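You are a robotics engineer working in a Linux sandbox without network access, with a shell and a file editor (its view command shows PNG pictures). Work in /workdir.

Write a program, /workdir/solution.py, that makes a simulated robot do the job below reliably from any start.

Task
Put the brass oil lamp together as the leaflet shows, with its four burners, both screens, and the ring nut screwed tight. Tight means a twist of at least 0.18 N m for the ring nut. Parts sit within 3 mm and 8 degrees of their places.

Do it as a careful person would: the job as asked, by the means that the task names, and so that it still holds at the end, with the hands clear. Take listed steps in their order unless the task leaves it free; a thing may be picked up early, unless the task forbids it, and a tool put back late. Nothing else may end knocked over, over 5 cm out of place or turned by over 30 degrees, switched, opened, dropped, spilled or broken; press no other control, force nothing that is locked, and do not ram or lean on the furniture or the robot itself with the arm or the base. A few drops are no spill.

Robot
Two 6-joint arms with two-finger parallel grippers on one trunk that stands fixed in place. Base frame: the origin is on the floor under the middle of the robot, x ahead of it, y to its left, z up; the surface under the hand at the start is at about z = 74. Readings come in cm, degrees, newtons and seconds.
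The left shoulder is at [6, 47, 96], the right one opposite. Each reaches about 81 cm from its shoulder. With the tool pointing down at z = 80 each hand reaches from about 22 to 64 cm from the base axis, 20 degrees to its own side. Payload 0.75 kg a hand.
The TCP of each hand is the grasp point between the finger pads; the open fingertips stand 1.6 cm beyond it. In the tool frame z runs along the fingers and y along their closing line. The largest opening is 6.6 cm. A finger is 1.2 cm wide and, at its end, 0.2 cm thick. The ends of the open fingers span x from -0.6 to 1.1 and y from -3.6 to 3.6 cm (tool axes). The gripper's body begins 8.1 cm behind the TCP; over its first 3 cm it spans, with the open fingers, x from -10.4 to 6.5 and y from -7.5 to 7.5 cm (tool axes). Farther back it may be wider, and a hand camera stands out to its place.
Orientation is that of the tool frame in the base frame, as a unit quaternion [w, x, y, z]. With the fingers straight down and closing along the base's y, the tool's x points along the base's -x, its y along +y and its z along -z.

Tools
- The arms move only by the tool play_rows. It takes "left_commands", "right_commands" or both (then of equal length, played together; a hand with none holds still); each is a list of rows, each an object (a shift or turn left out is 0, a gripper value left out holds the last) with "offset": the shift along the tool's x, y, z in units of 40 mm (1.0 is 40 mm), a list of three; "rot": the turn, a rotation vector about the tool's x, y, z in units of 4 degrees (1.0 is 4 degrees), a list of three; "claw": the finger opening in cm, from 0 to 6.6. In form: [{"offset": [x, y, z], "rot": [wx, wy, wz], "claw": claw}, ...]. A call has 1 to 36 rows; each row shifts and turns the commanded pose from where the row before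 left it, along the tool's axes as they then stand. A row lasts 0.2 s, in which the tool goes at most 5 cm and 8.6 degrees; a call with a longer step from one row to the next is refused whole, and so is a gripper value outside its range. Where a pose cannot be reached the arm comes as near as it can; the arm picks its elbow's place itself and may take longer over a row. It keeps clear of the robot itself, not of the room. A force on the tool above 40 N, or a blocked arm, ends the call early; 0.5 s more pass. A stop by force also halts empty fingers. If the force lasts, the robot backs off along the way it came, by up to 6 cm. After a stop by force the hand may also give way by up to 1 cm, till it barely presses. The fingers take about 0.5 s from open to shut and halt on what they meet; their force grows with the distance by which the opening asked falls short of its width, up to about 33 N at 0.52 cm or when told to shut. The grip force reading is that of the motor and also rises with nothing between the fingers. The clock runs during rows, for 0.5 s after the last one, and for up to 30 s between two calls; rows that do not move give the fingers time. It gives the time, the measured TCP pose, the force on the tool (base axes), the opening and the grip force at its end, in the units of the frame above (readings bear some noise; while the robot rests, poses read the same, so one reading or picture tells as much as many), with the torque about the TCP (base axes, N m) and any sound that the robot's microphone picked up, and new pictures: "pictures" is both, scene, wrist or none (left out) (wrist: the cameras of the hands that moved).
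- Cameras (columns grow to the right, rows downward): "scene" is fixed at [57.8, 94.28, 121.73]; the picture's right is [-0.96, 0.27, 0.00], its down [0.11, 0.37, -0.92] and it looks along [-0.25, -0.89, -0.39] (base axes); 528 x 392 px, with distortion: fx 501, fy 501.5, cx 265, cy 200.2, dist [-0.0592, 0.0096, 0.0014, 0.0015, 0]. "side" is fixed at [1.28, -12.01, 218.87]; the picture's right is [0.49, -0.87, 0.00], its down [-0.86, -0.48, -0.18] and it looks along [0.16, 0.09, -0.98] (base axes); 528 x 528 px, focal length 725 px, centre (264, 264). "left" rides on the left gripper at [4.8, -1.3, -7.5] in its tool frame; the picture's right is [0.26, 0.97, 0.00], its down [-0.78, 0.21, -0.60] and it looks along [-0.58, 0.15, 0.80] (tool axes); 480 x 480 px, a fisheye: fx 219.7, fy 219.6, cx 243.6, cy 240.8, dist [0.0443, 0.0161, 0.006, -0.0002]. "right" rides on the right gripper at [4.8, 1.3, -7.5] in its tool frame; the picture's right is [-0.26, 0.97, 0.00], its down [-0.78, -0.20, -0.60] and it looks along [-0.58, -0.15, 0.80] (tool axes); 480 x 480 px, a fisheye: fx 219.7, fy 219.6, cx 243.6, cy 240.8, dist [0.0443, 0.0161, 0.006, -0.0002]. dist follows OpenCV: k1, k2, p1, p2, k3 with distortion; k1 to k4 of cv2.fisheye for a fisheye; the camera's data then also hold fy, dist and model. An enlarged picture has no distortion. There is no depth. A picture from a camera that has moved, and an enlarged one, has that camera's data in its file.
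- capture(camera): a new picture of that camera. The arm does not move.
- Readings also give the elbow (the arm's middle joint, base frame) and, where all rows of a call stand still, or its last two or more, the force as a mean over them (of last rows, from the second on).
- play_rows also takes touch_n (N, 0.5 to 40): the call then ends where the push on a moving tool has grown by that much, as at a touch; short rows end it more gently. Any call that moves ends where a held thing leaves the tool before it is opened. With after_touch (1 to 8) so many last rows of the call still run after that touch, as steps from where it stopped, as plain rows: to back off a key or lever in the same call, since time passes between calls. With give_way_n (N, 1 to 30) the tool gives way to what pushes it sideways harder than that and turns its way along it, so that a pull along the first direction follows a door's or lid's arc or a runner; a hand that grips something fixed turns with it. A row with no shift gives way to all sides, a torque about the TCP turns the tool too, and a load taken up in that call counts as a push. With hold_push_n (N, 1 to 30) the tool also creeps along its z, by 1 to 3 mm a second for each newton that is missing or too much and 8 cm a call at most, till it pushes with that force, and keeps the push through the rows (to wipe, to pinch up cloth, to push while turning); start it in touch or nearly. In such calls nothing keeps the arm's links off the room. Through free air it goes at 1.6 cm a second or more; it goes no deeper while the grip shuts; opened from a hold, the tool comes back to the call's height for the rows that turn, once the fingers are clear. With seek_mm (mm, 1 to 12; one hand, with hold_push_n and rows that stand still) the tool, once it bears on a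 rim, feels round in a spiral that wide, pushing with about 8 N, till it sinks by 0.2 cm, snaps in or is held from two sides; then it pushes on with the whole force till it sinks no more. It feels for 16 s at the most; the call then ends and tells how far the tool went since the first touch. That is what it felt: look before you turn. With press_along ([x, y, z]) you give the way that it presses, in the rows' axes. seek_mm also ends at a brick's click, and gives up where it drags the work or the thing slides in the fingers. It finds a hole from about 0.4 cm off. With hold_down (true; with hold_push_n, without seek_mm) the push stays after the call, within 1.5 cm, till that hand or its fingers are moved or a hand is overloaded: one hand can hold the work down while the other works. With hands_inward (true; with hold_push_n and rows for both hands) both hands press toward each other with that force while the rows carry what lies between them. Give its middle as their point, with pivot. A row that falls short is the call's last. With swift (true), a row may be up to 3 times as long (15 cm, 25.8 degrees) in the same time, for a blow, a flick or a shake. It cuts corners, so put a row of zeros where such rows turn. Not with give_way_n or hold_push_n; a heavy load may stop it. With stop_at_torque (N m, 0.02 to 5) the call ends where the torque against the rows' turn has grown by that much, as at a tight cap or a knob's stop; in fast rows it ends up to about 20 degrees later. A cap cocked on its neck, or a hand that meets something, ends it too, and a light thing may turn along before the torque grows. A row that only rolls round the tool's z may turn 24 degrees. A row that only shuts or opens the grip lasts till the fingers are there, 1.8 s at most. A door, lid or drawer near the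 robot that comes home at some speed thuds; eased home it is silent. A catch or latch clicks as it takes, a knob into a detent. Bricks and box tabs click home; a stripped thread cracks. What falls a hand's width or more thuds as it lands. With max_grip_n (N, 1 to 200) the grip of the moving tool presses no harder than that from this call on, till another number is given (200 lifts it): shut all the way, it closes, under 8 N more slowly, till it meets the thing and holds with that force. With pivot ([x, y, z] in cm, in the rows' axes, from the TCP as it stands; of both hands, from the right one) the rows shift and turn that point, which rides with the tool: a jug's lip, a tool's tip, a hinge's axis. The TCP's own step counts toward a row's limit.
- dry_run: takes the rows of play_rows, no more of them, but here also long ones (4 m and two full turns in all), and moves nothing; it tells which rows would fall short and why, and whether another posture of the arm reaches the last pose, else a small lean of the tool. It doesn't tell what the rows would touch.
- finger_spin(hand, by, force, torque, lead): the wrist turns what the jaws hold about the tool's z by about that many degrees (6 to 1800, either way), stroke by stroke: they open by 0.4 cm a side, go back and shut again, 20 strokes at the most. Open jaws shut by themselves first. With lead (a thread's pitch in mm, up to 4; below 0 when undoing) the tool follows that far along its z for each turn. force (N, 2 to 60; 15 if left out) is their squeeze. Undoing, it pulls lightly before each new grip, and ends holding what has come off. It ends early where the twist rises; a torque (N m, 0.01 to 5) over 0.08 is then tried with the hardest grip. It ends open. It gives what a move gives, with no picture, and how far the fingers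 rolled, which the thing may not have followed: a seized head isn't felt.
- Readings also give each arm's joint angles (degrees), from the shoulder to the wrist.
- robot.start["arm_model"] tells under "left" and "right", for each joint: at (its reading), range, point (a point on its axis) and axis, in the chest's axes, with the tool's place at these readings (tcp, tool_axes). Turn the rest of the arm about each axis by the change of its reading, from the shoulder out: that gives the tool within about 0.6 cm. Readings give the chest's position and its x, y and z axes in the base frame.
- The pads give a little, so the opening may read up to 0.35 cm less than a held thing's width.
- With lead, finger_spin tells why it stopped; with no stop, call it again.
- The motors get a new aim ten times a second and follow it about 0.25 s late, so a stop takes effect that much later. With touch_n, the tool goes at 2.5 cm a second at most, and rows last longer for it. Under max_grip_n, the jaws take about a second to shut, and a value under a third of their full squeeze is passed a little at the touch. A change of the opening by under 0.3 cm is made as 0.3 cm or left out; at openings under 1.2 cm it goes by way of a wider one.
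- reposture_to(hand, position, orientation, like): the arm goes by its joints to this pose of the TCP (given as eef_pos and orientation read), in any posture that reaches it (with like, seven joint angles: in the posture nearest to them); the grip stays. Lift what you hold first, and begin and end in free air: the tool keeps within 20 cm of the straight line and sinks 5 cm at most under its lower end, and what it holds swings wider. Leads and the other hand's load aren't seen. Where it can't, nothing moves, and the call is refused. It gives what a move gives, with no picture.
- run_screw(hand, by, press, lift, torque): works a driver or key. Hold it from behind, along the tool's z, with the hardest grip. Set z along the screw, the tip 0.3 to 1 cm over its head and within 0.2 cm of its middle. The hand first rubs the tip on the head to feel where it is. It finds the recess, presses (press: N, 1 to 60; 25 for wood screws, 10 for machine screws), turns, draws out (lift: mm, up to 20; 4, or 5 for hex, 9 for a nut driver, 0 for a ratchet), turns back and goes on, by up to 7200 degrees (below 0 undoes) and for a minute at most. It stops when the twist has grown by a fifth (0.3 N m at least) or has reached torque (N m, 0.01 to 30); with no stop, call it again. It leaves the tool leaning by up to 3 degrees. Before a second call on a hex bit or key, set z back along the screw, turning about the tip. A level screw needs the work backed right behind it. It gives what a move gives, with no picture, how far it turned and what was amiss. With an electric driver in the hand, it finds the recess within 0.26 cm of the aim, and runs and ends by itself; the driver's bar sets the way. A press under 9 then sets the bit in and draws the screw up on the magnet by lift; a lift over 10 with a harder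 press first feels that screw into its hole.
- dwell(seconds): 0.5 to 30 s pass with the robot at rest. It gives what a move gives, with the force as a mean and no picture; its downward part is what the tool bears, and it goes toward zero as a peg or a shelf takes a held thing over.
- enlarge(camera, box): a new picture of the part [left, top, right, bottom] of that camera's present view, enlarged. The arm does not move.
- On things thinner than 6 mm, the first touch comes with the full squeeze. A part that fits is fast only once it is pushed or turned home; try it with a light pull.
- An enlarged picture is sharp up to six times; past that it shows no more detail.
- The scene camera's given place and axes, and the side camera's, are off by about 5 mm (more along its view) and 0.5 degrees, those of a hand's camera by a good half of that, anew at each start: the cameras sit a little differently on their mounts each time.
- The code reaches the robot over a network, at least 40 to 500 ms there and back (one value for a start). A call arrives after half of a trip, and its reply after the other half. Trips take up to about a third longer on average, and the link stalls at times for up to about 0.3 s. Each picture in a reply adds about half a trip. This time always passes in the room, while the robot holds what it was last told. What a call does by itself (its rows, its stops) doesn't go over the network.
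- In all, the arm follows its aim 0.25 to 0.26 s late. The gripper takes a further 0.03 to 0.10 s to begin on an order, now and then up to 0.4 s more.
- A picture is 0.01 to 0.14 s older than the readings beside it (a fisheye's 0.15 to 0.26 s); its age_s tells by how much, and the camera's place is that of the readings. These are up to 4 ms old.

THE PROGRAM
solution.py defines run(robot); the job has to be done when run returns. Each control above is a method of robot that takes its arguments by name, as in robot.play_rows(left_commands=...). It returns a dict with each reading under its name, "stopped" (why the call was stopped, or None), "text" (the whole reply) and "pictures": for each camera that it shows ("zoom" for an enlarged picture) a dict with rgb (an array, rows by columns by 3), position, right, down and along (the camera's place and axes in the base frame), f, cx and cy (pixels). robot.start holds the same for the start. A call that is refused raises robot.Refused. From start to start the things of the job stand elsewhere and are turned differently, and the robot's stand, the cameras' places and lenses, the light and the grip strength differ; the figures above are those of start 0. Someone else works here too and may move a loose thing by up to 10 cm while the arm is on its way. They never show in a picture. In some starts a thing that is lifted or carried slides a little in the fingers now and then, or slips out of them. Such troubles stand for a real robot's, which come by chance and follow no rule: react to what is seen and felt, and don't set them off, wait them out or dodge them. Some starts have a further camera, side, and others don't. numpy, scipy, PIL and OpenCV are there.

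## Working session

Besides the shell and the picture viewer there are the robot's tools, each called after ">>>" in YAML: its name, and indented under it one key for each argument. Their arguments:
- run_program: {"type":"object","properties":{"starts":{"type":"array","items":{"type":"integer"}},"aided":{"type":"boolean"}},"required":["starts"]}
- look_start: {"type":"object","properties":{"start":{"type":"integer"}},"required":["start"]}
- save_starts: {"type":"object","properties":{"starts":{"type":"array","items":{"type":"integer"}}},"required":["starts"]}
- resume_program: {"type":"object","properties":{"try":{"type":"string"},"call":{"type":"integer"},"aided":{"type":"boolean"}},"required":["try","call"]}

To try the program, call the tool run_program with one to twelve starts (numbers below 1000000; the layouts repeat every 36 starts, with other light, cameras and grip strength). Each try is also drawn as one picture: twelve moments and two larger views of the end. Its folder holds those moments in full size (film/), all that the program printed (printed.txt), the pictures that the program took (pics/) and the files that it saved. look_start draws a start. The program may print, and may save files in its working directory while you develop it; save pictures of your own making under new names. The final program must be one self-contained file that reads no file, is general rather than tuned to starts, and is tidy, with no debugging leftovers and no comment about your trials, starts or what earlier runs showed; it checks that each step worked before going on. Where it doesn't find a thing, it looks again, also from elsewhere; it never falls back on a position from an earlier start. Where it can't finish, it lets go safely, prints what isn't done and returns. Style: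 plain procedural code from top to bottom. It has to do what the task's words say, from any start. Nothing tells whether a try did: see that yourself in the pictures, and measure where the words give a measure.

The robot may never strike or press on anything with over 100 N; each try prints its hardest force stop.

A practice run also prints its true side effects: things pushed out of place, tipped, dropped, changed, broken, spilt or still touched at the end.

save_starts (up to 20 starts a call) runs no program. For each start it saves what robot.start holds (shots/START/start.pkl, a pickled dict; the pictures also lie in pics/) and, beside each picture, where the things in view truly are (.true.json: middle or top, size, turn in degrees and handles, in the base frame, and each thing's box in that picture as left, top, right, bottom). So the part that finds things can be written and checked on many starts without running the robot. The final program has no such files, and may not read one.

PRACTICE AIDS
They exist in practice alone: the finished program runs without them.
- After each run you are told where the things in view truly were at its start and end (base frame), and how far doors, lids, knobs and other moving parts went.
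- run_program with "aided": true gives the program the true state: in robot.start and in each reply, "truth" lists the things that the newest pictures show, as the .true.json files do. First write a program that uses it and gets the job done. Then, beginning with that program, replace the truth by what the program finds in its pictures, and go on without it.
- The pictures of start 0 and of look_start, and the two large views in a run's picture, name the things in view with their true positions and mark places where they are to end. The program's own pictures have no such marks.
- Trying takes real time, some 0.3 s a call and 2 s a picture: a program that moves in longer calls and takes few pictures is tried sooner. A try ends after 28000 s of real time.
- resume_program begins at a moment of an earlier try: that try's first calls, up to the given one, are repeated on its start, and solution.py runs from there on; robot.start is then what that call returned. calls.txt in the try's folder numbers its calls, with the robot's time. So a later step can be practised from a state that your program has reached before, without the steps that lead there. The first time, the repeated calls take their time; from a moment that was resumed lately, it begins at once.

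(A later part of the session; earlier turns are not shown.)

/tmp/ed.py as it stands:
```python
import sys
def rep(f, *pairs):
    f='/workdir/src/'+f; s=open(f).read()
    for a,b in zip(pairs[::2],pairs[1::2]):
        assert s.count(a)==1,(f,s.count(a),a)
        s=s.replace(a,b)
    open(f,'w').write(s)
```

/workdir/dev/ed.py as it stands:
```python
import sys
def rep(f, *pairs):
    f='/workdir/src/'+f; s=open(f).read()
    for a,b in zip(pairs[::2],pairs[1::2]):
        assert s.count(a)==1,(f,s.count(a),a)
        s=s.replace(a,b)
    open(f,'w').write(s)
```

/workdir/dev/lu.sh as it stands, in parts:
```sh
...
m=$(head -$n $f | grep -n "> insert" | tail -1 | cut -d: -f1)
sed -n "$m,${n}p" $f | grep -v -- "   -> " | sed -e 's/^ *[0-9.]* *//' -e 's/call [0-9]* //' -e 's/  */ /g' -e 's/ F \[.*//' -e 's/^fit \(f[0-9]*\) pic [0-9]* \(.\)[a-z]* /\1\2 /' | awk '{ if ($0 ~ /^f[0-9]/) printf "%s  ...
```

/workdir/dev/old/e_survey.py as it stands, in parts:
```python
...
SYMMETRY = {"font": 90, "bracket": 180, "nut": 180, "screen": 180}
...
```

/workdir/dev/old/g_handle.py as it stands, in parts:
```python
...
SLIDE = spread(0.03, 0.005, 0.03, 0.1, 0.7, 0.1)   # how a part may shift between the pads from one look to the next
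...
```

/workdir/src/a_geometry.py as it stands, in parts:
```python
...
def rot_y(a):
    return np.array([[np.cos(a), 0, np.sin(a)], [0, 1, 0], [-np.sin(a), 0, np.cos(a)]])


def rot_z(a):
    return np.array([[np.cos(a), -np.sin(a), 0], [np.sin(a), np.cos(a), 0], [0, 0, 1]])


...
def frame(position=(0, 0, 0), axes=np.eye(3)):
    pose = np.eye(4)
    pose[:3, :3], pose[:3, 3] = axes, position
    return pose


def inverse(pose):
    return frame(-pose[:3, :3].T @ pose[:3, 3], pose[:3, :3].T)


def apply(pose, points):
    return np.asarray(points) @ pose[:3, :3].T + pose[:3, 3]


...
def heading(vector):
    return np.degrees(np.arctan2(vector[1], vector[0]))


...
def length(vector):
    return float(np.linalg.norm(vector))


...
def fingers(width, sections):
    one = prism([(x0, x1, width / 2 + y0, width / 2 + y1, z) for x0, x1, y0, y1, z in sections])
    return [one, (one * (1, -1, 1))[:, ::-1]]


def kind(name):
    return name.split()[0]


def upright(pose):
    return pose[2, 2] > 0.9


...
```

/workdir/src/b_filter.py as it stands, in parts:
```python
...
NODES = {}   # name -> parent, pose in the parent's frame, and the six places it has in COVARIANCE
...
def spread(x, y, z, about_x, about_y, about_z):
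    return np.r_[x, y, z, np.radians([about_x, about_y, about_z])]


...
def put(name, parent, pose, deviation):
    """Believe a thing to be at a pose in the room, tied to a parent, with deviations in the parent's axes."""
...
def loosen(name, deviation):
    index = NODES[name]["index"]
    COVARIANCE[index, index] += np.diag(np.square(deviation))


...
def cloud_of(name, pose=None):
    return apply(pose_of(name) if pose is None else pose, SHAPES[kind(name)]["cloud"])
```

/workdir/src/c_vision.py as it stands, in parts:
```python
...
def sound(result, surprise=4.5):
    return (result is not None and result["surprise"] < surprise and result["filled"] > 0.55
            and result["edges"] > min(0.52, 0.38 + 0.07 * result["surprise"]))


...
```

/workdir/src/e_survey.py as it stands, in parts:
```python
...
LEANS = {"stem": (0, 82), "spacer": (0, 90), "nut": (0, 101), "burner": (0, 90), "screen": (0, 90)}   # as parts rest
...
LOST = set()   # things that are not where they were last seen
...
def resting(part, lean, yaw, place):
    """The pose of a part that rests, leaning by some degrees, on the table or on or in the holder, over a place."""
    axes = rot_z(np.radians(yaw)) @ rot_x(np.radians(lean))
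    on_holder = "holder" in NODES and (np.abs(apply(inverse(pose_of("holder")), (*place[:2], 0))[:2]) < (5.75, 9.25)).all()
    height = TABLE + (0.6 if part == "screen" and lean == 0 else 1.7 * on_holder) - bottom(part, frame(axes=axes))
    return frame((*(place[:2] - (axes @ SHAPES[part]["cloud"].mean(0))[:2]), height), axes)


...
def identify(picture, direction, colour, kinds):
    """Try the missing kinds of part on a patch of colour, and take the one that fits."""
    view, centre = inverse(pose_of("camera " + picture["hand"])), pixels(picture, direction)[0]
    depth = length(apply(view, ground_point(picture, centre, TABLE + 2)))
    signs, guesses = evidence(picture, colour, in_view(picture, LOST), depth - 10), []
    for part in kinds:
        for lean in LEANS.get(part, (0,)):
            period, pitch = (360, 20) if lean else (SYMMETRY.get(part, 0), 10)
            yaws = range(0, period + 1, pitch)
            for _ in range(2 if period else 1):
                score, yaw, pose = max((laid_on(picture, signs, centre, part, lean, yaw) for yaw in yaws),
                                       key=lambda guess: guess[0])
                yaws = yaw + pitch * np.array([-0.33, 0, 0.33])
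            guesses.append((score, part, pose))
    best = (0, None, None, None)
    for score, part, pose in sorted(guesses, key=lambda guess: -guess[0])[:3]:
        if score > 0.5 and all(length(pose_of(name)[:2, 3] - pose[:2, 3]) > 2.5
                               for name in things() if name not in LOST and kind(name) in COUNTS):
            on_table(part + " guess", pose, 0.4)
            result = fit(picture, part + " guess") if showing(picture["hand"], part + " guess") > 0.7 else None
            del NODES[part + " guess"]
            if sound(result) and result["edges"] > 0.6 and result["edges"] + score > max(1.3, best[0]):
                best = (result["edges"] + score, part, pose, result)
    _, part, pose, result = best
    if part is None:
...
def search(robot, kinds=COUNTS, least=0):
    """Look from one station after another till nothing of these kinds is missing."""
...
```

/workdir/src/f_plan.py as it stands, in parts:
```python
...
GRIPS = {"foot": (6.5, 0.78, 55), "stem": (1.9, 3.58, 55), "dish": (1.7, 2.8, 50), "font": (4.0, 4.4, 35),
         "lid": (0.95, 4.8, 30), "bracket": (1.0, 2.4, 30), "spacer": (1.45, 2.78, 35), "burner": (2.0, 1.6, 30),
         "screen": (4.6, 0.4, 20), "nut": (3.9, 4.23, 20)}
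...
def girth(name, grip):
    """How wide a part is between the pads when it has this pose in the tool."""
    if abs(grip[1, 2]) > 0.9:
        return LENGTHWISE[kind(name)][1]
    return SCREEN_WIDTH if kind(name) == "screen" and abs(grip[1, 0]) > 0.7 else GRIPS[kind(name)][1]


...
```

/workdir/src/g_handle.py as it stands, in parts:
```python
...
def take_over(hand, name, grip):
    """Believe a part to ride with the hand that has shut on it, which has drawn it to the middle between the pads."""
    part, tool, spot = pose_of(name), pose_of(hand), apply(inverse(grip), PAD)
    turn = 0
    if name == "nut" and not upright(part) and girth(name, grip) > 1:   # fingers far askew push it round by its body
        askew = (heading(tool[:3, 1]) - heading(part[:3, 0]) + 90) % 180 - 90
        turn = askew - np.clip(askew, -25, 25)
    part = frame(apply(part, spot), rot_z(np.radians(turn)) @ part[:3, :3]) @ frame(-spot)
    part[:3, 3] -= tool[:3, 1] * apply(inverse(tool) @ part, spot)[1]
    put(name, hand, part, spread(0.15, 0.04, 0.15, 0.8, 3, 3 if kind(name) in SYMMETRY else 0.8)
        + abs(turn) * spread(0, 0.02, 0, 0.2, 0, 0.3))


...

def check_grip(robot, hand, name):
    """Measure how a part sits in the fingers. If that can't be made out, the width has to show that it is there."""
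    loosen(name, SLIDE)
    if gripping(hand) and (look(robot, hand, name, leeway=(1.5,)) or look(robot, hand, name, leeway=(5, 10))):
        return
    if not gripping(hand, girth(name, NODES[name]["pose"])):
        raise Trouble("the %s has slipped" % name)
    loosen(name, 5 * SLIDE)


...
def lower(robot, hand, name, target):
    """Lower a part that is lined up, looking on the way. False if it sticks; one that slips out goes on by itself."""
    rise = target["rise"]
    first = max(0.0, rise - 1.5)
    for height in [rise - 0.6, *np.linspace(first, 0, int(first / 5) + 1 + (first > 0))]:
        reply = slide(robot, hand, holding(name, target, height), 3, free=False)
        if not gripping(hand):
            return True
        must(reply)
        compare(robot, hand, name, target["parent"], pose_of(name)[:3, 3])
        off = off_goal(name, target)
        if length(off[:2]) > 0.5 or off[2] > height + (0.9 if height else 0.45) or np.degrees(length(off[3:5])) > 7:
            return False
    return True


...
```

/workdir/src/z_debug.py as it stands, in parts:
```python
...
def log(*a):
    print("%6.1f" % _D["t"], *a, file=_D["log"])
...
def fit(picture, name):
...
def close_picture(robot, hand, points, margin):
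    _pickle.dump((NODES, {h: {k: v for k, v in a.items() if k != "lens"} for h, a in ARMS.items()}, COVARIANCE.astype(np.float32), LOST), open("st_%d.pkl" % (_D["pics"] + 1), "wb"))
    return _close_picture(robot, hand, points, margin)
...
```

```bash
cd /workdir/runs/033_start36; n=$(grep -n "> insert.*nut" log.txt | head -1 | cut -d: -f1); sed -n "$n,\$p" log.txt | sed -e 's/^ *//' -e 's/call [0-9]* //' -e 's/  */ /g' -e 's/ moved .* true/ true/' | cut -c1-150 | grep -v "\-> spacer\|-> font\|-> foot\|fit.* foot\|fit.* font\|fit.* spacer" | head -90
```

```text
1021.9 > insert left nut
1021.9 > watch right False
1027.9 move right [ 30.49 -9.46 100.32] az 105 tilt 40 miss [ 0.05 0.01 -0.08] 0.2 F [-7.0, -5.5, -1.4] w 6.58
1027.9 > check_lamp right
1027.9 fit f576 pic 338 right nut: e0.59 f0.72 s1.8 n315
1027.9 -> nut at [27.01 -0.81 97.88] true [27.4, -1.1, 101.0] yaw 75.0 tilt 17 err [-0.47 0.33 -0.11]
1027.9 fit f577 pic 339 left nut: e0.63 f0.82 s0.7 n259
1027.9 -> nut at [27.01 -0.83 97.88] true [27.4, -1.1, 101.0] yaw 75.0 tilt 17 err [-0.47 0.32 -0.11]
1027.9 compare nut 0.058
1033.6 move left [ 26.06 -1.32 101.44] az 11 tilt 61 miss [-0.06 -0.04 0.1 ] 0.3 F [-0.9, 12.0, -1.9] w 4.06
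1033.6 fit f582 pic 340 right nut: e0.59 f0.74 s1.6 n178
1033.6 -> nut at [27.01 -0.95 96.63] true [27.4, -1.2, 99.8] yaw 75.0 tilt 17 err [-0.4 0.26 -0.16]
1033.6 fit f583 pic 341 left nut: e0.64 f0.83 s0.8 n310
1033.6 -> nut at [27. -0.96 96.63] true [27.4, -1.2, 99.8] yaw 75.0 tilt 17 err [-0.4 0.27 -0.16]
1033.6 compare nut 0.042
1036.9 move left [ 26.14 -1.3 100.63] az 11 tilt 61 miss [ 0.01 -0.03 -0.06] 0.3 F [0.0, -3.6, 3.6] w 4.06
1036.9 fit f588 pic 342 right nut: e0.58 f0.74 s0.9 n192
1036.9 -> nut at [27.02 -0.94 95.78] true [27.5, -1.1, 98.9] yaw 76.0 tilt 16 err [-0.47 0.16 -0.12]
1036.9 fit f589 pic 343 left nut: e0.63 f0.83 s0.4 n349
1036.9 -> nut at [27.02 -0.94 95.78] true [27.5, -1.1, 98.8] yaw 76.0 tilt 16 err [-0.47 0.16 -0.02]
1036.9 compare nut 0.035
1040.0 move left [ 26.15 -1.24 100.31] az 12 tilt 61 miss [0.02 0.04 0.02] 0.4 F [0.1, -0.6, 3.0] w 4.06
1040.0 fit f594 pic 344 right nut: e0.58 f0.74 s0.9 n193
1040.0 -> nut at [27.03 -0.86 95.47] true [27.5, -1.1, 98.6] yaw 76.0 tilt 16 err [-0.46 0.23 -0.12]
1040.0 fit f595 pic 345 left nut: e0.65 f0.84 s0.5 n369
1040.0 -> nut at [27.03 -0.86 95.47] true [27.5, -1.1, 98.6] yaw 76.0 tilt 16 err [-0.46 0.23 -0.12]
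1040.0 compare nut 0.033
1040.0 off nut [0.01 0.04 1.1 ] [0.27 0.21 0.2 ]
1040.0 > lower left nut
1043.8 move left [26.21 -1.29 99.72] az 11 tilt 61 miss [ 0.08 -0.02 0.38] 0.5 F [0.1, -3.5, 5.6] w 4.05
1043.8 fit f600 pic 346 right nut: e0.55 f0.72 s2.7 n199
1043.8 -> nut at [27.07 -0.96 94.89] true [27.5, -1.1, 98.0] yaw 77.0 tilt 16 err [-0.39 0.14 -0.1 ]
1043.8 fit f601 pic 347 left nut: e0.64 f0.85 s1.1 n195
1043.8 -> nut at [27.07 -0.95 94.88] true [27.5, -1.1, 98.0] yaw 77.0 tilt 16 err [-0.4 0.15 -0.11]
1043.8 compare nut 0.033
1043.8 off nut [ 0.05 -0.03 0.53] [0.15 0.68 0.45]
1047.3 move left [26.2 -1.32 99.44] az 10 tilt 63 miss [ 0.11 -0.05 0.24] 0.8 F [0.3, -16.6, 2.8] w 4.04
1047.3 fit f606 pic 348 right nut: e0.53 f0.68 s4.0 n203
1047.3 -> nut at [27.08 -1. 94.64] true [27.5, -1.1, 97.8] yaw 77.0 tilt 16 err [-0.36 0.09 -0.16]
1047.3 fit f607 pic 349 left nut: e0.65 f0.85 s2.0 n191
1047.3 -> nut at [27.07 -0.99 94.62] true [27.5, -1.1, 97.8] yaw 77.0 tilt 16 err [-0.38 0.11 -0.17]
1047.3 compare nut inf
1047.3 off nut [ 0.07 -0.07 0.3 ] [0.04 1.19 0.75]
1047.3 > let_go left nut
1051.1 jaws left 5.23 -> 5.25 0.1 [-1.1, 4.9, -0.6]
1053.6 move left [ 22.76 -1.87 101.33] az 10 tilt 63 miss [ 0.06 0.07 -0.07] 0.4 F [1.3, 16.8, -2.6] w 5.24
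1053.6 > confirm nut False
1053.6 fit f612 pic 350 left nut: e0.17 f0.08 s0.9 n394 BAD
1053.6 fit f613 pic 350 left nut: e0.21 f0.15 s2.9 n374 BAD
1053.6 fit f614 pic 351 right nut: e0.09 f0.09 s2.9 n219 BAD
1053.6 fit f615 pic 351 right nut: e0.10 f0.07 s2.6 n207 BAD
1060.6 move right [ 30.01 -42.05 105.87] az 1 tilt 10 miss [ 0.06 -0.01 -0.16] 0.3 F [7.4, 1.2, 2.2] w 6.58
1060.6 > watch left
1063.4 move left [ 18.33 0.21 102.54] az -1 tilt 40 miss [-0.03 -0.02 0.07] 0.4 F [-0.9, -12.5, 0.0] w 6.6
1063.4 fit f616 pic 352 left nut: e0.25 f0.23 s1.5 n208 BAD
1063.4 fit f617 pic 352 left nut: e0.25 f0.24 s1.2 n210 BAD
1069.0 move left [ 30.13 41.96 105.91] az 1 tilt 10 miss [ 0.14 -0.04 -0.08] 0.2 F [8.6, -4.0, 6.2] w 6.6
1069.0 > watch right
1073.6 move right [ 17.87 -2.12 102.75] az 0 tilt 40 miss [ 0.06 -0.11 0.04] 0.1 F [1.3, -11.5, -2.5] w 6.58
1073.6 fit f618 pic 353 right nut: e0.25 f0.25 s2.0 n212 BAD
1073.6 fit f619 pic 353 right nut: e0.24 f0.25 s1.5 n215 BAD
1073.6 > lose nut
1073.6 < confirm TROUBLE the nut is not in its place
1073.6 < insert TROUBLE the nut is not in its place
1073.6 < move TROUBLE the nut is not in its place
1073.6 == TROUBLE the nut is not in its place
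1073.6 > free_hand left
1075.5 jaws left 6.6 -> 6.6 0.0 [5.8, -2.0, 2.7]
1078.1 move left [ 29.43 41.99 109.73] az 1 tilt 10 miss [ 0.06 0.02 -0.05] 0.4 F [0.9, 0.4, -7.5] w 6.6
1078.1 > free_hand right
1079.1 jaws right 6.6 -> 6.58 0.0 [0.5, -8.2, -2.6]
1081.6 move right [ 15.29 -1.98 106.05] az 1 tilt 40 miss [0.04 0.08 0.19] 0.6 F [1.3, -0.1, -6.7] w 6.58
1081.6 STATE 15nut call 623
1081.6 == work_on nut cpu 247
1081.6 > search
1086.2 move right [ 30.04 -41.89 105.89] az -0 tilt 10 miss [ 0.05 0.11 -0.11] 0.2 F [6.6, 2.5, 4.5] w 6.58
1087.9 move left [ 30.02 41.99 106.01] az 0 tilt 10 miss [ 0.02 -0.01 0.01] 0.2 F [-0.3, -1.3, 5.4] w 6.6
1087.9 > scan left
1089.9 move right [ 30.01 -41.99 106.01] az -0 tilt 10 miss [0.01 0.01 0.01] 0.2 F [1.1, -0.1, -6.0] w 6.58
1089.9 > scan right
1089.9 fit f620 pic 356 right screen 1: e0.81 f0.99 s0.9 n151
1089.9 -> screen 1 at [ 37.04 -18.57 74.6 ] true [37.4, -18.7, 78.2] yaw -87.0 tilt 0 err [-0.37 0.13 0.05]
1095.1 move left [ 36.05 12.96 105.92] az -10 tilt 15 miss [ 0.05 -0.04 -0.08] 0.2 F [-7.2, 11.2, -7.8] w 6.6
1095.1 > scan left
1099.5 move left [ 30.02 41.92 105.93] az 1 tilt 10 miss [ 0.02 -0.08 -0.07] 0.2 F [7.9, -2.9, 5.2] w 6.6
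1103.0 move right [ 36.08 -12.86 106.04] az 10 tilt 15 miss [0.08 0.11 0.03] 0.1 F [-5.8, -8.7, -5.4] w 6.58
1103.0 > scan right
1103.0 fit f621 pic 359 right screen 1: e0.81 f0.88 s0.9 n174
1103.0 -> screen 1 at [ 37.03 -18.58 74.6 ] true [37.4, -18.7, 78.2] yaw -87.0 tilt 0 err [-0.38 0.12 0.05]
1103.0 fit f622 pic 360 right screen 2: e0.82 f0.99 s0.4 n162
```

View /workdir/runs/033_start36/film.png

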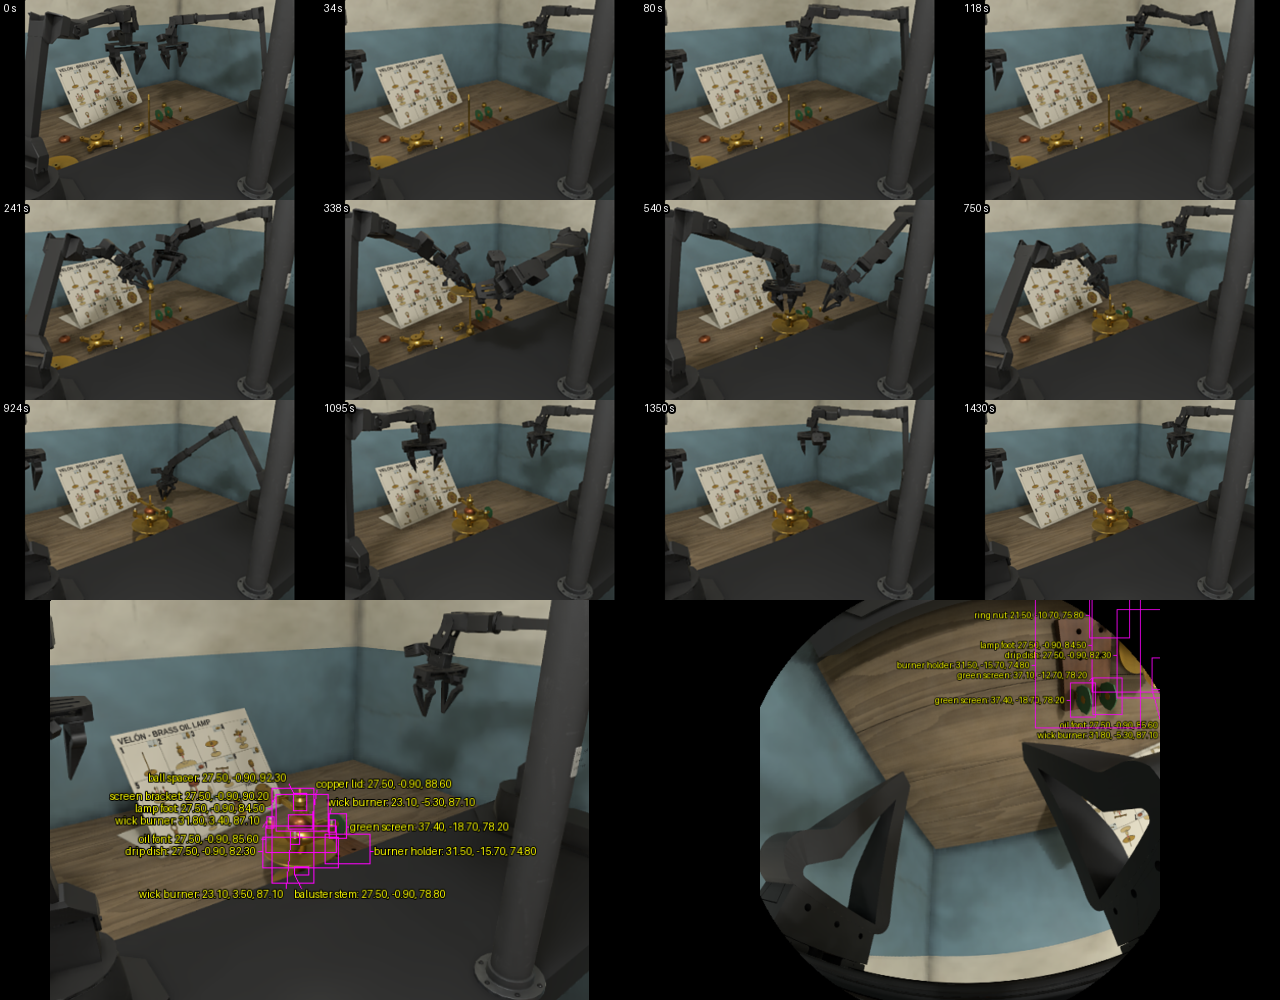

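```bash
cd /workdir/runs/033_start36; a=$(grep -n "work_on nut" log.txt | head -1 | cut -d: -f1); n=$(grep -n "> insert.*nut" log.txt | head -1 | cut -d: -f1); sed -n "$a,${n}p" log.txt | sed -e 's/^ *//' -e 's/call [0-9]* //' -e 's/  */ /g' | cut -c1-190 | sed -e 's/ F \[.*\] w/ w/'; cd /workdir/dev; python - <<'E'
import cv2,glob,numpy as np
fs=[glob.glob('/workdir/runs/033_start36/f%03d_*.jpg'%i)[0] for i in (570,571,572,576,577,594,595,606)]
ims=[cv2.resize(cv2.imread(f),(360,360)) for f in fs]
cv2.imwrite('g.png',np.vstack([np.hstack(ims[:4]),np.hstack(ims[4:])]));print([f[-16:] for f in fs])
E
```

```text
969.4 == work_on nut cpu 227
969.4 > move nut
969.4 > grasp nut
983.6 move right [ 29.99 -41.93 105.83] az -0 tilt 10 miss [ 0.06 0.07 -0.14] 0.2 w 6.58
992.2 move left [39.56 -0.82 82.24] az -124 tilt 45 miss [0.1 0.01 0.03] 0.3 w 6.2
992.2 > take_command left
993.3 fit f568 pic 330 left nut: e0.81 f0.99 s0.2 n211
993.3 -> nut at [39.85 -5.46 75.51] moved [-0.01 -0.09 0. ] [-0.1 0.21 0.17] true [39.4, -2.5, 74.9] yaw -165.0 tilt 101 err [-0.34 -0.12 -0.01]
996.1 move left [39.53 -0.84 79.68] az -125 tilt 45 miss [ 0.1 0.07 -0.03] 0.3 w 6.2
998.0 move left [39.46 -0.81 77.66] az -125 tilt 45 miss [ 0.03 0.11 -0.05] 0.2 w 6.2
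998.0 fit f569 pic 331 left nut: e0.82 f0.99 s0.8 n218
998.0 -> nut at [39.83 -5.45 75.5 ] moved [-0.02 0.01 -0.01] [-0.01 0.96 -0.35] true [39.4, -2.5, 74.9] yaw -165.0 tilt 101 err [-0.35 -0.11 -0. ]
1000.4 move left [39.34 -0.96 76.26] az -126 tilt 46 miss [-0.1 -0.06 0.05] 0.2 w 6.2
1000.4 fit f570 pic 332 left nut: e0.81 f0.99 s0.6 n215
1000.4 -> nut at [39.83 -5.45 75.49] moved [ 0. -0. -0.01] [ 0.12 0.34 -0.17] true [39.4, -2.5, 74.9] yaw -165.0 tilt 101 err [-0.34 -0.11 0. ]
1002.5 move left [39.39 -0.91 75.56] az -126 tilt 46 miss [-0.05 -0.01 -0.06] 0.2 w 6.2
1003.8 move left [39.41 -0.93 75.41] az -126 tilt 46 miss [-0.03 -0.03 0.15] 0.3 w 6.19
1005.6 jaws left 0 -> 4.06 33.0 [-12.7, 11.8, 5.2]
1008.3 move left [39.57 -1.03 79.51] az -126 tilt 46 miss [ 0.05 -0.07 0.16] 0.3 w 4.06
1008.3 fit f571 pic 333 left nut: e0.55 f0.84 s1.5 n294
1008.3 -> nut at [38.25 -5.77 79.71] moved [-0.05 -0.13 0.06] [-1.85 -6.09 1.72] true [39.3, -2.8, 79.0] yaw -172.0 tilt 101 err [-0.57 -0.07 0.07]
1021.9 move left [ 26.11 -1.27 103.02] az 10 tilt 62 miss [ 0.05 -0.06 0.09] 0.4 w 4.06
1021.9 fit f572 pic 334 left nut: e0.63 f0.83 s1.1 n204
1021.9 -> nut at [27.11 -0.98 98.19] moved [ 0.02 -0.03 -0.01] [-0.56 -0.58 0.18] true [27.5, -1.1, 101.3] yaw 74.0 tilt 18 err [-0.45 0.16 -0.11]
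1021.9 > insert left nut
['t36/f570_nut.jpg', 't36/f571_nut.jpg', 't36/f572_nut.jpg', 't36/f576_nut.jpg', 't36/f577_nut.jpg', 't36/f594_nut.jpg', 't36/f595_nut.jpg', 't36/f606_nut.jpg']
```

View /workdir/dev/g.png

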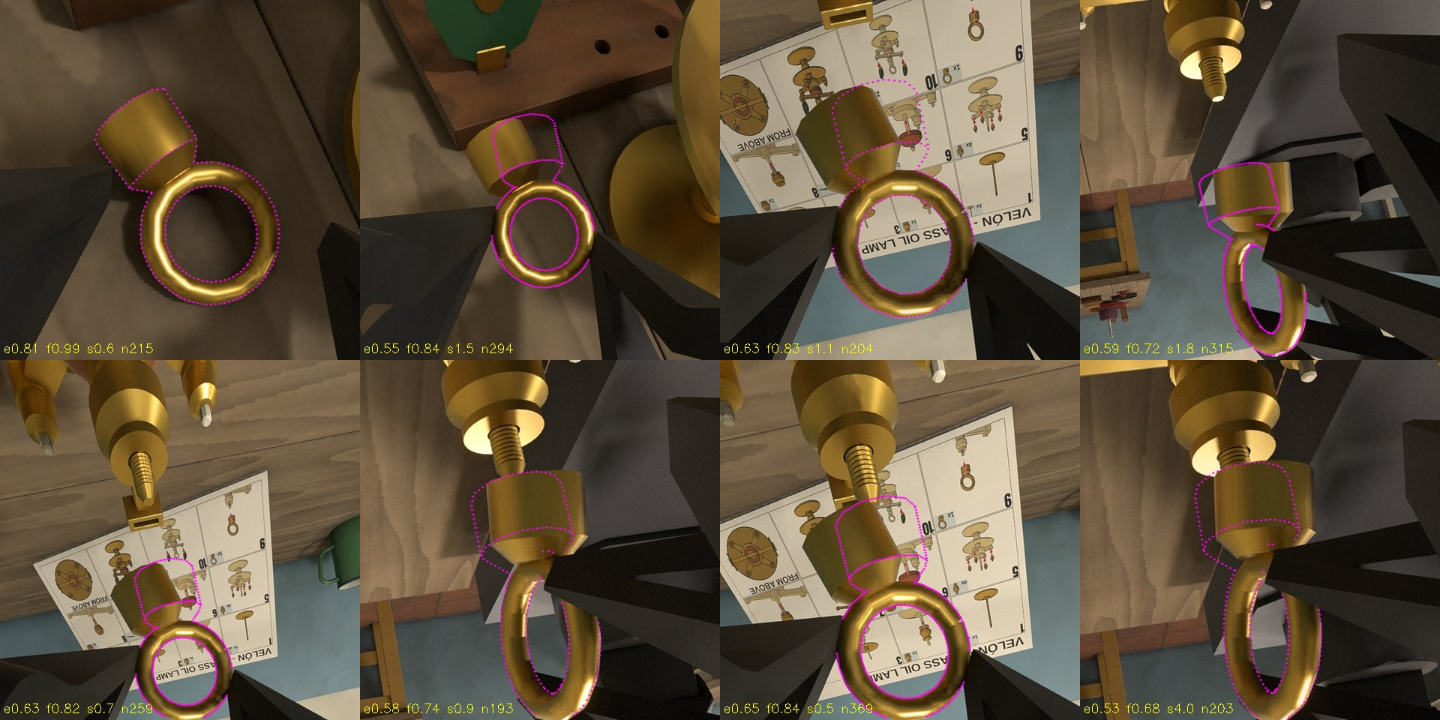

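```bash
cd /workdir/runs/033_start36; grep -n "nut" log.txt | tail -22 | cut -c1-170; cd /workdir/dev; cat > hs.py <<'E'
import re,glob,collections,numpy as np
S=collections.defaultdict(list);Z=collections.defaultdict(list)
for f in sorted(glob.glob('/workdir/runs/03[123]_start*/log.txt')):
    L=open(f).read().split('\n');held=None
    for i,l in enumerate(L):
        m=re.search(r'> grasp (\w+)',l)
        if m: part=m.group(1)
        m=re.search(r'jaws (\w+) 0 ->',l)
        if m: held=m.group(1)
        if '> insert' in l or '> set_down' in l or 'work_on' in l: held=None
        m=re.search(r'fit f(\d+) pic \d+ (\w+) (\w+)( \d)?: e(\S+) f(\S+) s(\S+) n(\d+)( BAD)?',l)
        if m and held==m.group(2) and m.group(3)==part: S[part].append((float(m.group(5))+float(m.group(6)),f.split('/')[-2][4:],m.group(1)))
        m=re.search(r'> let_go \w+ (\w+)',l)
        if m and ' off ' in L[i-1]: Z[m.group(1)].append(float(re.search(r'\[(.*?)\]',L[i-1]).group(1).split()[2]))
for k,v in S.items(): a=np.array([x[0] for x in v]); print(k,len(a),np.percentile(a,[5,25,50,75]).round(2),[(round(x[0],2),x[1],x[2]) for x in sorted(v)[:3]])
for k,v in Z.items(): print(k,np.percentile(v,[0,25,50,75,90,100]).round(2))
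E
python hs.py; cat pp.py
```

```text
1676:1073.6   fit f618 pic 353 right nut: e0.25 f0.25 s2.0 n212 BAD
1677:1073.6   fit f619 pic 353 right nut: e0.24 f0.25 s1.5 n215 BAD
1678:1073.6 > lose nut
1679:1073.6 < confirm TROUBLE the nut is not in its place
1680:1073.6 < insert TROUBLE the nut is not in its place
1681:1073.6 < move TROUBLE the nut is not in its place
1682:1073.6 == TROUBLE the nut is not in its place
1689:1081.6 STATE 15nut call 623
1690:1081.6 == work_on nut cpu 247
1718:1128.7   fit f625 pic 370 right nut guess: e0.32 f0.54 s1.4 n119 BAD
1729:1148.1   fit f628 pic 377 right nut guess: e0.55 f0.83 s3.6 n108
1750:1207.0   fit f633 pic 397 right nut guess: e0.25 f0.63 s3.3 n171 BAD
1763:1243.3 < search TROUBLE not found: nut
1764:1243.3 == TROUBLE not found: nut
1771:1251.2 STATE 16nut call 710
1772:1251.2 == work_on nut cpu 268
1800:1297.7   fit f639 pic 423 right nut guess: e0.37 f0.60 s3.5 n106 BAD
1811:1319.2   fit f642 pic 432 right nut guess: e0.54 f0.85 s3.1 n107
1832:1379.8   fit f647 pic 451 right nut guess: e0.27 f0.68 s3.0 n141 BAD
1845:1416.0 < search TROUBLE not found: nut
1846:1416.0 == TROUBLE not found: nut
1863:1428.7 nut [27.02 -0.91 94.37] yaw 76.1 tilt 0.2 LOST true [21.5, -10.7, 75.8] yaw -128.0 tilt 124 err [ 5.51  9.8  21.58]
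foot 25 [1.66 1.69 1.72 1.75] [(1.66, 'start28', '056'), (1.66, 'start35', '066'), (1.67, 'start31', '061')]
stem 75 [1.35 1.4  1.43 1.52] [(1.22, 'start29', '072'), (1.29, 'start29', '071'), (1.34, 'start28', '061')]
dish 60 [1.17 1.3  1.41 1.58] [(1.1, 'start28', '120'), (1.11, 'start24', '120'), (1.11, 'start42', '116')]
font 59 [1.72 1.75 1.78 1.79] [(1.47, 'start21', '227'), (1.7, 'start42', '211'), (1.71, 'start28', '218')]
burner 250 [1.12 1.21 1.29 1.36] [(1.05, 'start43', '432'), (1.1, 'start18', '302'), (1.1, 'start28', '281')]
lid 59 [1.41 1.55 1.64 1.67] [(1.32, 'start35', '499'), (1.39, 'start24', '410'), (1.39, 'start20', '453')]
bracket 62 [1.52 1.69 1.73 1.76] [(1.43, 'start33', '522'), (1.43, 'start44', '473'), (1.46, 'start27', '543')]
spacer 63 [1.47 1.62 1.66 1.68] [(1.37, 'start33', '592'), (1.38, 'start29', '533'), (1.38, 'start29', '534')]
nut 438 [1.51 1.58 1.6  1.63] [(1.03, 'start48', '634'), (1.03, 'start48', '635'), (1.1, 'start48', '636')]
screen 121 [1.4  1.51 1.56 1.59] [(1.09, 'start33', '922'), (1.1, 'start23', '731'), (1.28, 'start42', '643')]
stem [-0.02  0.04  0.09  0.16  0.19  0.33]
dish [-0.13  0.03  0.08  0.12  0.15  0.22]
font [-0.01  0.07  0.14  0.19  0.22  0.28]
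burner [-0.08 -0.01  0.02  0.07  0.13  0.36]
lid [0.   0.05 0.07 0.09 0.12 0.16]
bracket [-0.02  0.02  0.05  0.14  0.2   0.32]
spacer [-0.03  0.02  0.06  0.11  0.17  0.36]
nut [-0.02  0.02  0.04  0.08  0.16  0.3 ]
screen [-0.07 -0.04 -0.02  0.08  0.13  0.31]
import sys,glob,os,cv2,numpy as np
run=sys.argv[1]; nc=int(sys.argv[2]); sc=float(sys.argv[3])
fs=[f for f in sorted(glob.glob(f'/workdir/runs/{run}/pics/*.png'),key=lambda f:int(os.path.basename(f).split('_')[0])) if not os.path.basename(f).startswith('000')]
ims=[]
for i in sys.argv[4:]:
    im=cv2.resize(cv2.imread(fs[int(i)-1]),(int(480*sc),)*2,interpolation=cv2.INTER_AREA); cv2.putText(im,i,(3,14),0,.5,(0,255,255),1); ims.append(im)
while len(ims)%nc: ims.append(0*ims[0])
cv2.imwrite('/workdir/dev/g.png',np.vstack([np.hstack(ims[k:k+nc]) for k in range(0,len(ims),nc)]))
```

```bash
cd /workdir/dev; python pp.py 033_start36 4 0.7 358 368 370 376 377 395 396 397
```

```text
(no output)
```

View /workdir/dev/g.png

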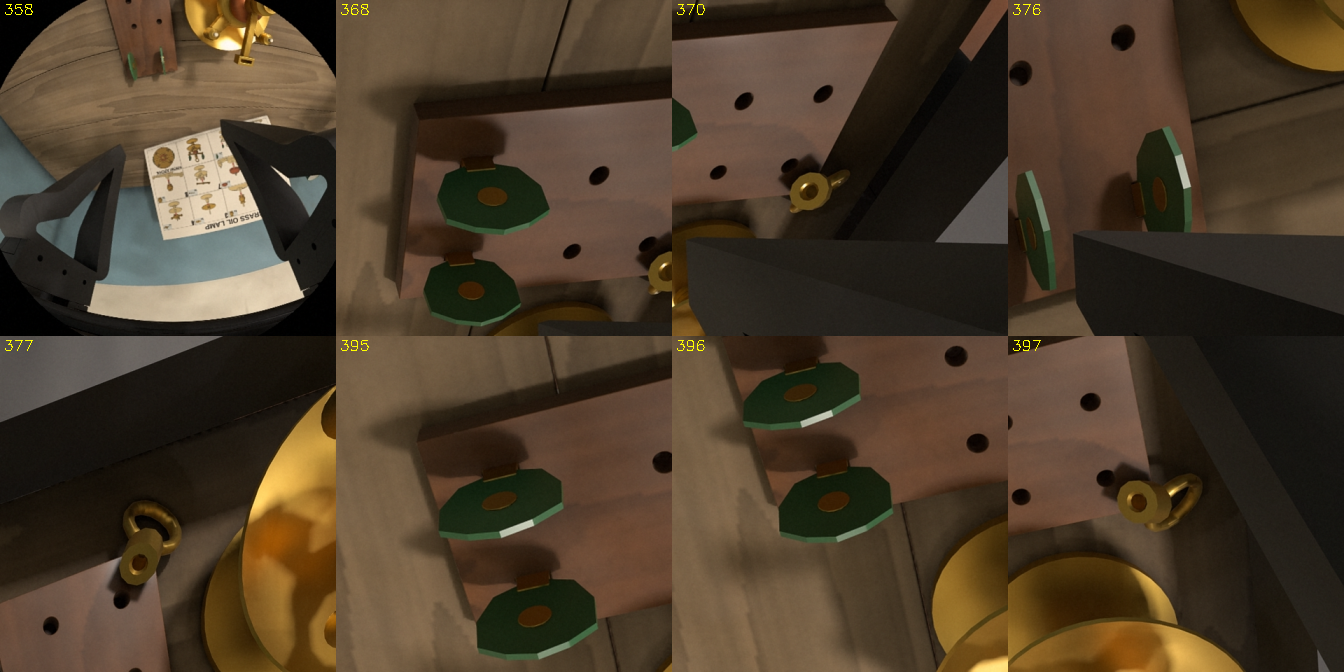

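```bash
cd /workdir/dev; python - <<'E'
from ed import rep
rep('g_handle.py',
'''    turn = 0
    if name == "nut" and not upright(part) and girth(name, grip) > 1:   # fingers far askew push it round by its body
        askew = (heading(tool[:3, 1]) - heading(part[:3, 0]) + 90) % 180 - 90
        turn = askew - np.clip(askew, -25, 25)
    part = frame(apply(part, spot), rot_z(np.radians(turn)) @ part[:3, :3]) @ frame(-spot)
    part[:3, 3] -= tool[:3, 1] * apply(inverse(tool) @ part, spot)[1]
    put(name, hand, part, spread(0.15, 0.04, 0.15, 0.8, 3, 3 if kind(name) in SYMMETRY else 0.8)
        + abs(turn) * spread(0, 0.02, 0, 0.2, 0, 0.3))
''','''    part = frame(part[:3, 3] - tool[:3, 1] * apply(inverse(tool) @ part, spot)[1], part[:3, :3])
    put(name, hand, part, spread(0.15, 0.04, 0.15, 0.8, 3, 3 if kind(name) in SYMMETRY else 0.8))
''',
'''def check_grip(robot, hand, name):
    """Measure how a part sits in the fingers. If that can't be made out, the width has to show that it is there."""
    loosen(name, SLIDE)
''','''def try_turns_of_nut(robot, hand):
    """The fingers may push the nut round its ring, which would fit the picture all the same. Take the best turn."""
    node, picture = NODES["nut"], close_picture(robot, hand, cloud_of("nut"), 2.0)
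    middle, before, scores = np.array([0, 0, GRIPS["nut"][0]]), node["pose"], []
    loosen("nut", spread(0.2, 0.2, 0.2, 2.5, 2.5, 2.5))
    turns = np.arange(-42, 43, 7)
    poses = [before @ frame(middle, rot_y(np.radians(turn))) @ frame(-middle) for turn in turns]
    for node["pose"] in poses:
        result = fit(picture, "nut")
        scores.append(result["edges"] + result["filled"] - 0.02 * result["surprise"] if sound(result) else 0)
    node["pose"] = poses[np.argmax(scores - 0.001 * np.abs(turns))]


def check_grip(robot, hand, name):
    """Measure how a part sits in the fingers. If that can't be made out, the width has to show that it is there."""
    loosen(name, SLIDE)
    if name == "nut":
        try_turns_of_nut(robot, hand)
''',
'''        if length(off[:2]) > 0.5 or off[2] > height + (0.9 if height else 0.45) or''',
'''        if length(off[:2]) > 0.5 or off[2] > height + (0.9 if height else min(0.45, 0.35 * rise)) or''')
rep('e_survey.py',
'''    on_holder = "holder" in NODES and (''','''    propped = lean not in LEANS.get(part, (0,))
    on_holder = "holder" in NODES and not propped and (''',
'''        for lean in LEANS.get(part, (0,)):
''','''        leans = LEANS.get(part, (0,))
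        propped = [leans[-1] + more for more in (-36, -18, 18, 36) if LOST and part in LEANS]   # on something else
        for lean in [*leans, *propped]:
''',
'''            guesses.append((score, part, pose))
    best = (0, None, None, None)
    for score, part, pose in sorted(guesses, key=lambda guess: -guess[0])[:3]:
''','''            guesses.append((score - 0.1 * (lean in propped), part, pose))
    best = (0, None, None, None)
    for score, part, pose in sorted(guesses, key=lambda guess: -guess[0])[:4]:
''')
E
sed -n '/^def resting/,/^def on_table/p' ../src/e_survey.py; cat ../src/x_fr.py; cat replay.py | head -30
```

```text
def resting(part, lean, yaw, place):
    """The pose of a part that rests, leaning by some degrees, on the table or on or in the holder, over a place."""
    axes = rot_z(np.radians(yaw)) @ rot_x(np.radians(lean))
    propped = lean not in LEANS.get(part, (0,))
    on_holder = "holder" in NODES and not propped and (np.abs(apply(inverse(pose_of("holder")), (*place[:2], 0))[:2]) < (5.75, 9.25)).all()
    height = TABLE + (0.6 if part == "screen" and lean == 0 else 1.7 * on_holder) - bottom(part, frame(axes=axes))
    return frame((*(place[:2] - (axes @ SHAPES[part]["cloud"].mean(0))[:2]), height), axes)


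def on_table(name, pose, shift):
REC = []
_send = send
def send(robot, hand, aims, claw=None, **o):
    q0 = ARMS[hand]["joints"].copy(); c0 = solve_joints(hand, ARMS[hand]["command"])
    r = _send(robot, hand, aims, claw, **o)
    REC.append(dict(hand=hand, t=r["t"], q0=q0, c0=c0, aims=np.array([solve_joints(hand, a) for a in aims]), q=ARMS[hand]["joints"].copy(), sense=ARMS[hand]["sense"].copy(), F=r[hand + "_wrist_force"], T=r[hand + "_torque"], stopped=r["stopped"]))
    return r
_f2 = follow
def follow(robot, hand, path, speed, claw=None, free=True, **k):
    r = _f2(robot, hand, path, speed, claw, False, **k); REC[-1]["target"] = path[-1]; REC[-1]["speed"] = speed; return r
def run(robot):
    begin(robot); rng = np.random.default_rng(1)
    for hand in HANDS:
        tool = pose_of(hand)
        must(follow(robot, hand, [lifted(hand, ARMS[hand]["joints"], h) for h in np.linspace(0, max(0, 106 - tool[2, 3]), 6)], 16))
        park(robot, hand); take_command(robot, hand)
    for hand in HANDS[:1]:
        for k, st in enumerate([(33, 15, 102, -40, 15), (30, -3, 100, -65, 45), (29.4, -15, 87, -75, 28)]):
            q = station(hand, *st); travel(robot, hand, q); T = forward(hand, q)
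            for speed in (5, 1.5, 0.6):
                for dz in (0, 0.6, 1.0) * 5:
                    slide(robot, hand, frame(T[:3, 3] + np.r_[rng.normal(0, .04, 2), -dz], T[:3, :3]), speed); REC[-1].update(st=k, dz=dz)
        travel(robot, hand, station(hand, 30, -3, 100, -65, 45)); park(robot, hand)
    _pickle.dump(REC, open("rec.pkl", "wb"))
from lib import *
import glob
class Fake:
    """Plays back the pictures of a run; an enlargement is the recorded one, from the same place, that lies nearest."""
    def __init__(s,run):
        s.pics=[]; n=int(run.split('start')[1]); s.start=load(n)
        for f in sorted(glob.glob(f'/workdir/runs/{run}/pics/*.json'),key=lambda f:int(os.path.basename(f).split('_')[0])):
            if 'true' in f or os.path.basename(f).startswith('000'): continue
            d=json.load(open(f)); d['file']=f[:-4]+'png'; s.pics.append(d)
        s.mount={h:inverse(read_tool(s.start,h))@camera_pose(s.start['pictures'][h]) for h in HANDS}; s.r=dict(s.start)
    def pic(s,i):
        d=dict(s.pics[i-1]); d['rgb']=cv2.imread(d['file'])[...,::-1].copy(); return d
    def goto(s,i,hand):
        p=s.pic(i); T=camera_pose(p)@inverse(s.mount[hand]); x,y,z,w=Rotation.from_matrix(T[:3,:3]).as_quat()
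        s.r[hand+'_eef_pos']=T[:3,3]; s.r[hand+'_orientation']=[w,x,y,z]; note(s.r); return prepared(p,hand)
def at(run,i,hand):
    """The state just before enlargement i, and that picture."""
    F=Fake(run); n,a,c,l=pickle.load(open(f'/workdir/runs/{run}/st_{i}.pkl','rb'))
    NODES.clear();NODES.update(n);ARMS.update(a);COVARIANCE[:]=c;LOST.clear();LOST.update(l)
    for h in HANDS: ARMS[h]['lens']=F.start['pictures'][h]
    return prepared(F.pic(i),hand)
```

```bash
cd /workdir; ls; ls src; wc -l src/*; cat src/build.sh; ls runs | tail -15
```

```text
dev
pics
runs
shots
solution.py
src
start0
a_geometry.py
b_filter.py
build.sh
c_vision.py
d_motion.py
e_survey.py
f_plan.py
g_handle.py
h_main.py
x_cal.py
x_dry.py
x_fr.py
x_hand.py
x_j1.py
x_j2.py
x_run.py
x_survey.py
x_t1.py
x_t2.py
z_debug.py
   256 src/a_geometry.py
   125 src/b_filter.py
     4 src/build.sh
   344 src/c_vision.py
   243 src/d_motion.py
   211 src/e_survey.py
   296 src/f_plan.py
   416 src/g_handle.py
   108 src/h_main.py
    44 src/x_cal.py
    20 src/x_dry.py
    24 src/x_fr.py
    13 src/x_hand.py
    14 src/x_j1.py
    21 src/x_j2.py
     7 src/x_run.py
     7 src/x_survey.py
    17 src/x_t1.py
    72 src/x_t2.py
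   114 src/z_debug.py
  2356 total
#!/bin/bash
cd /workdir/src; cat [a-h]_*.py > /workdir/solution.py
if [ -n "$1" ]; then cat z_debug.py $1 >> /workdir/solution.py; fi
python -c "import ast;ast.parse(open('/workdir/solution.py').read())"; wc -l /workdir/solution.py
032_start31
032_start32
032_start33
032_start34
032_start35
033_start36
033_start38
033_start40
033_start41
033_start42
033_start43
033_start44
033_start45
033_start46
033_start48
```

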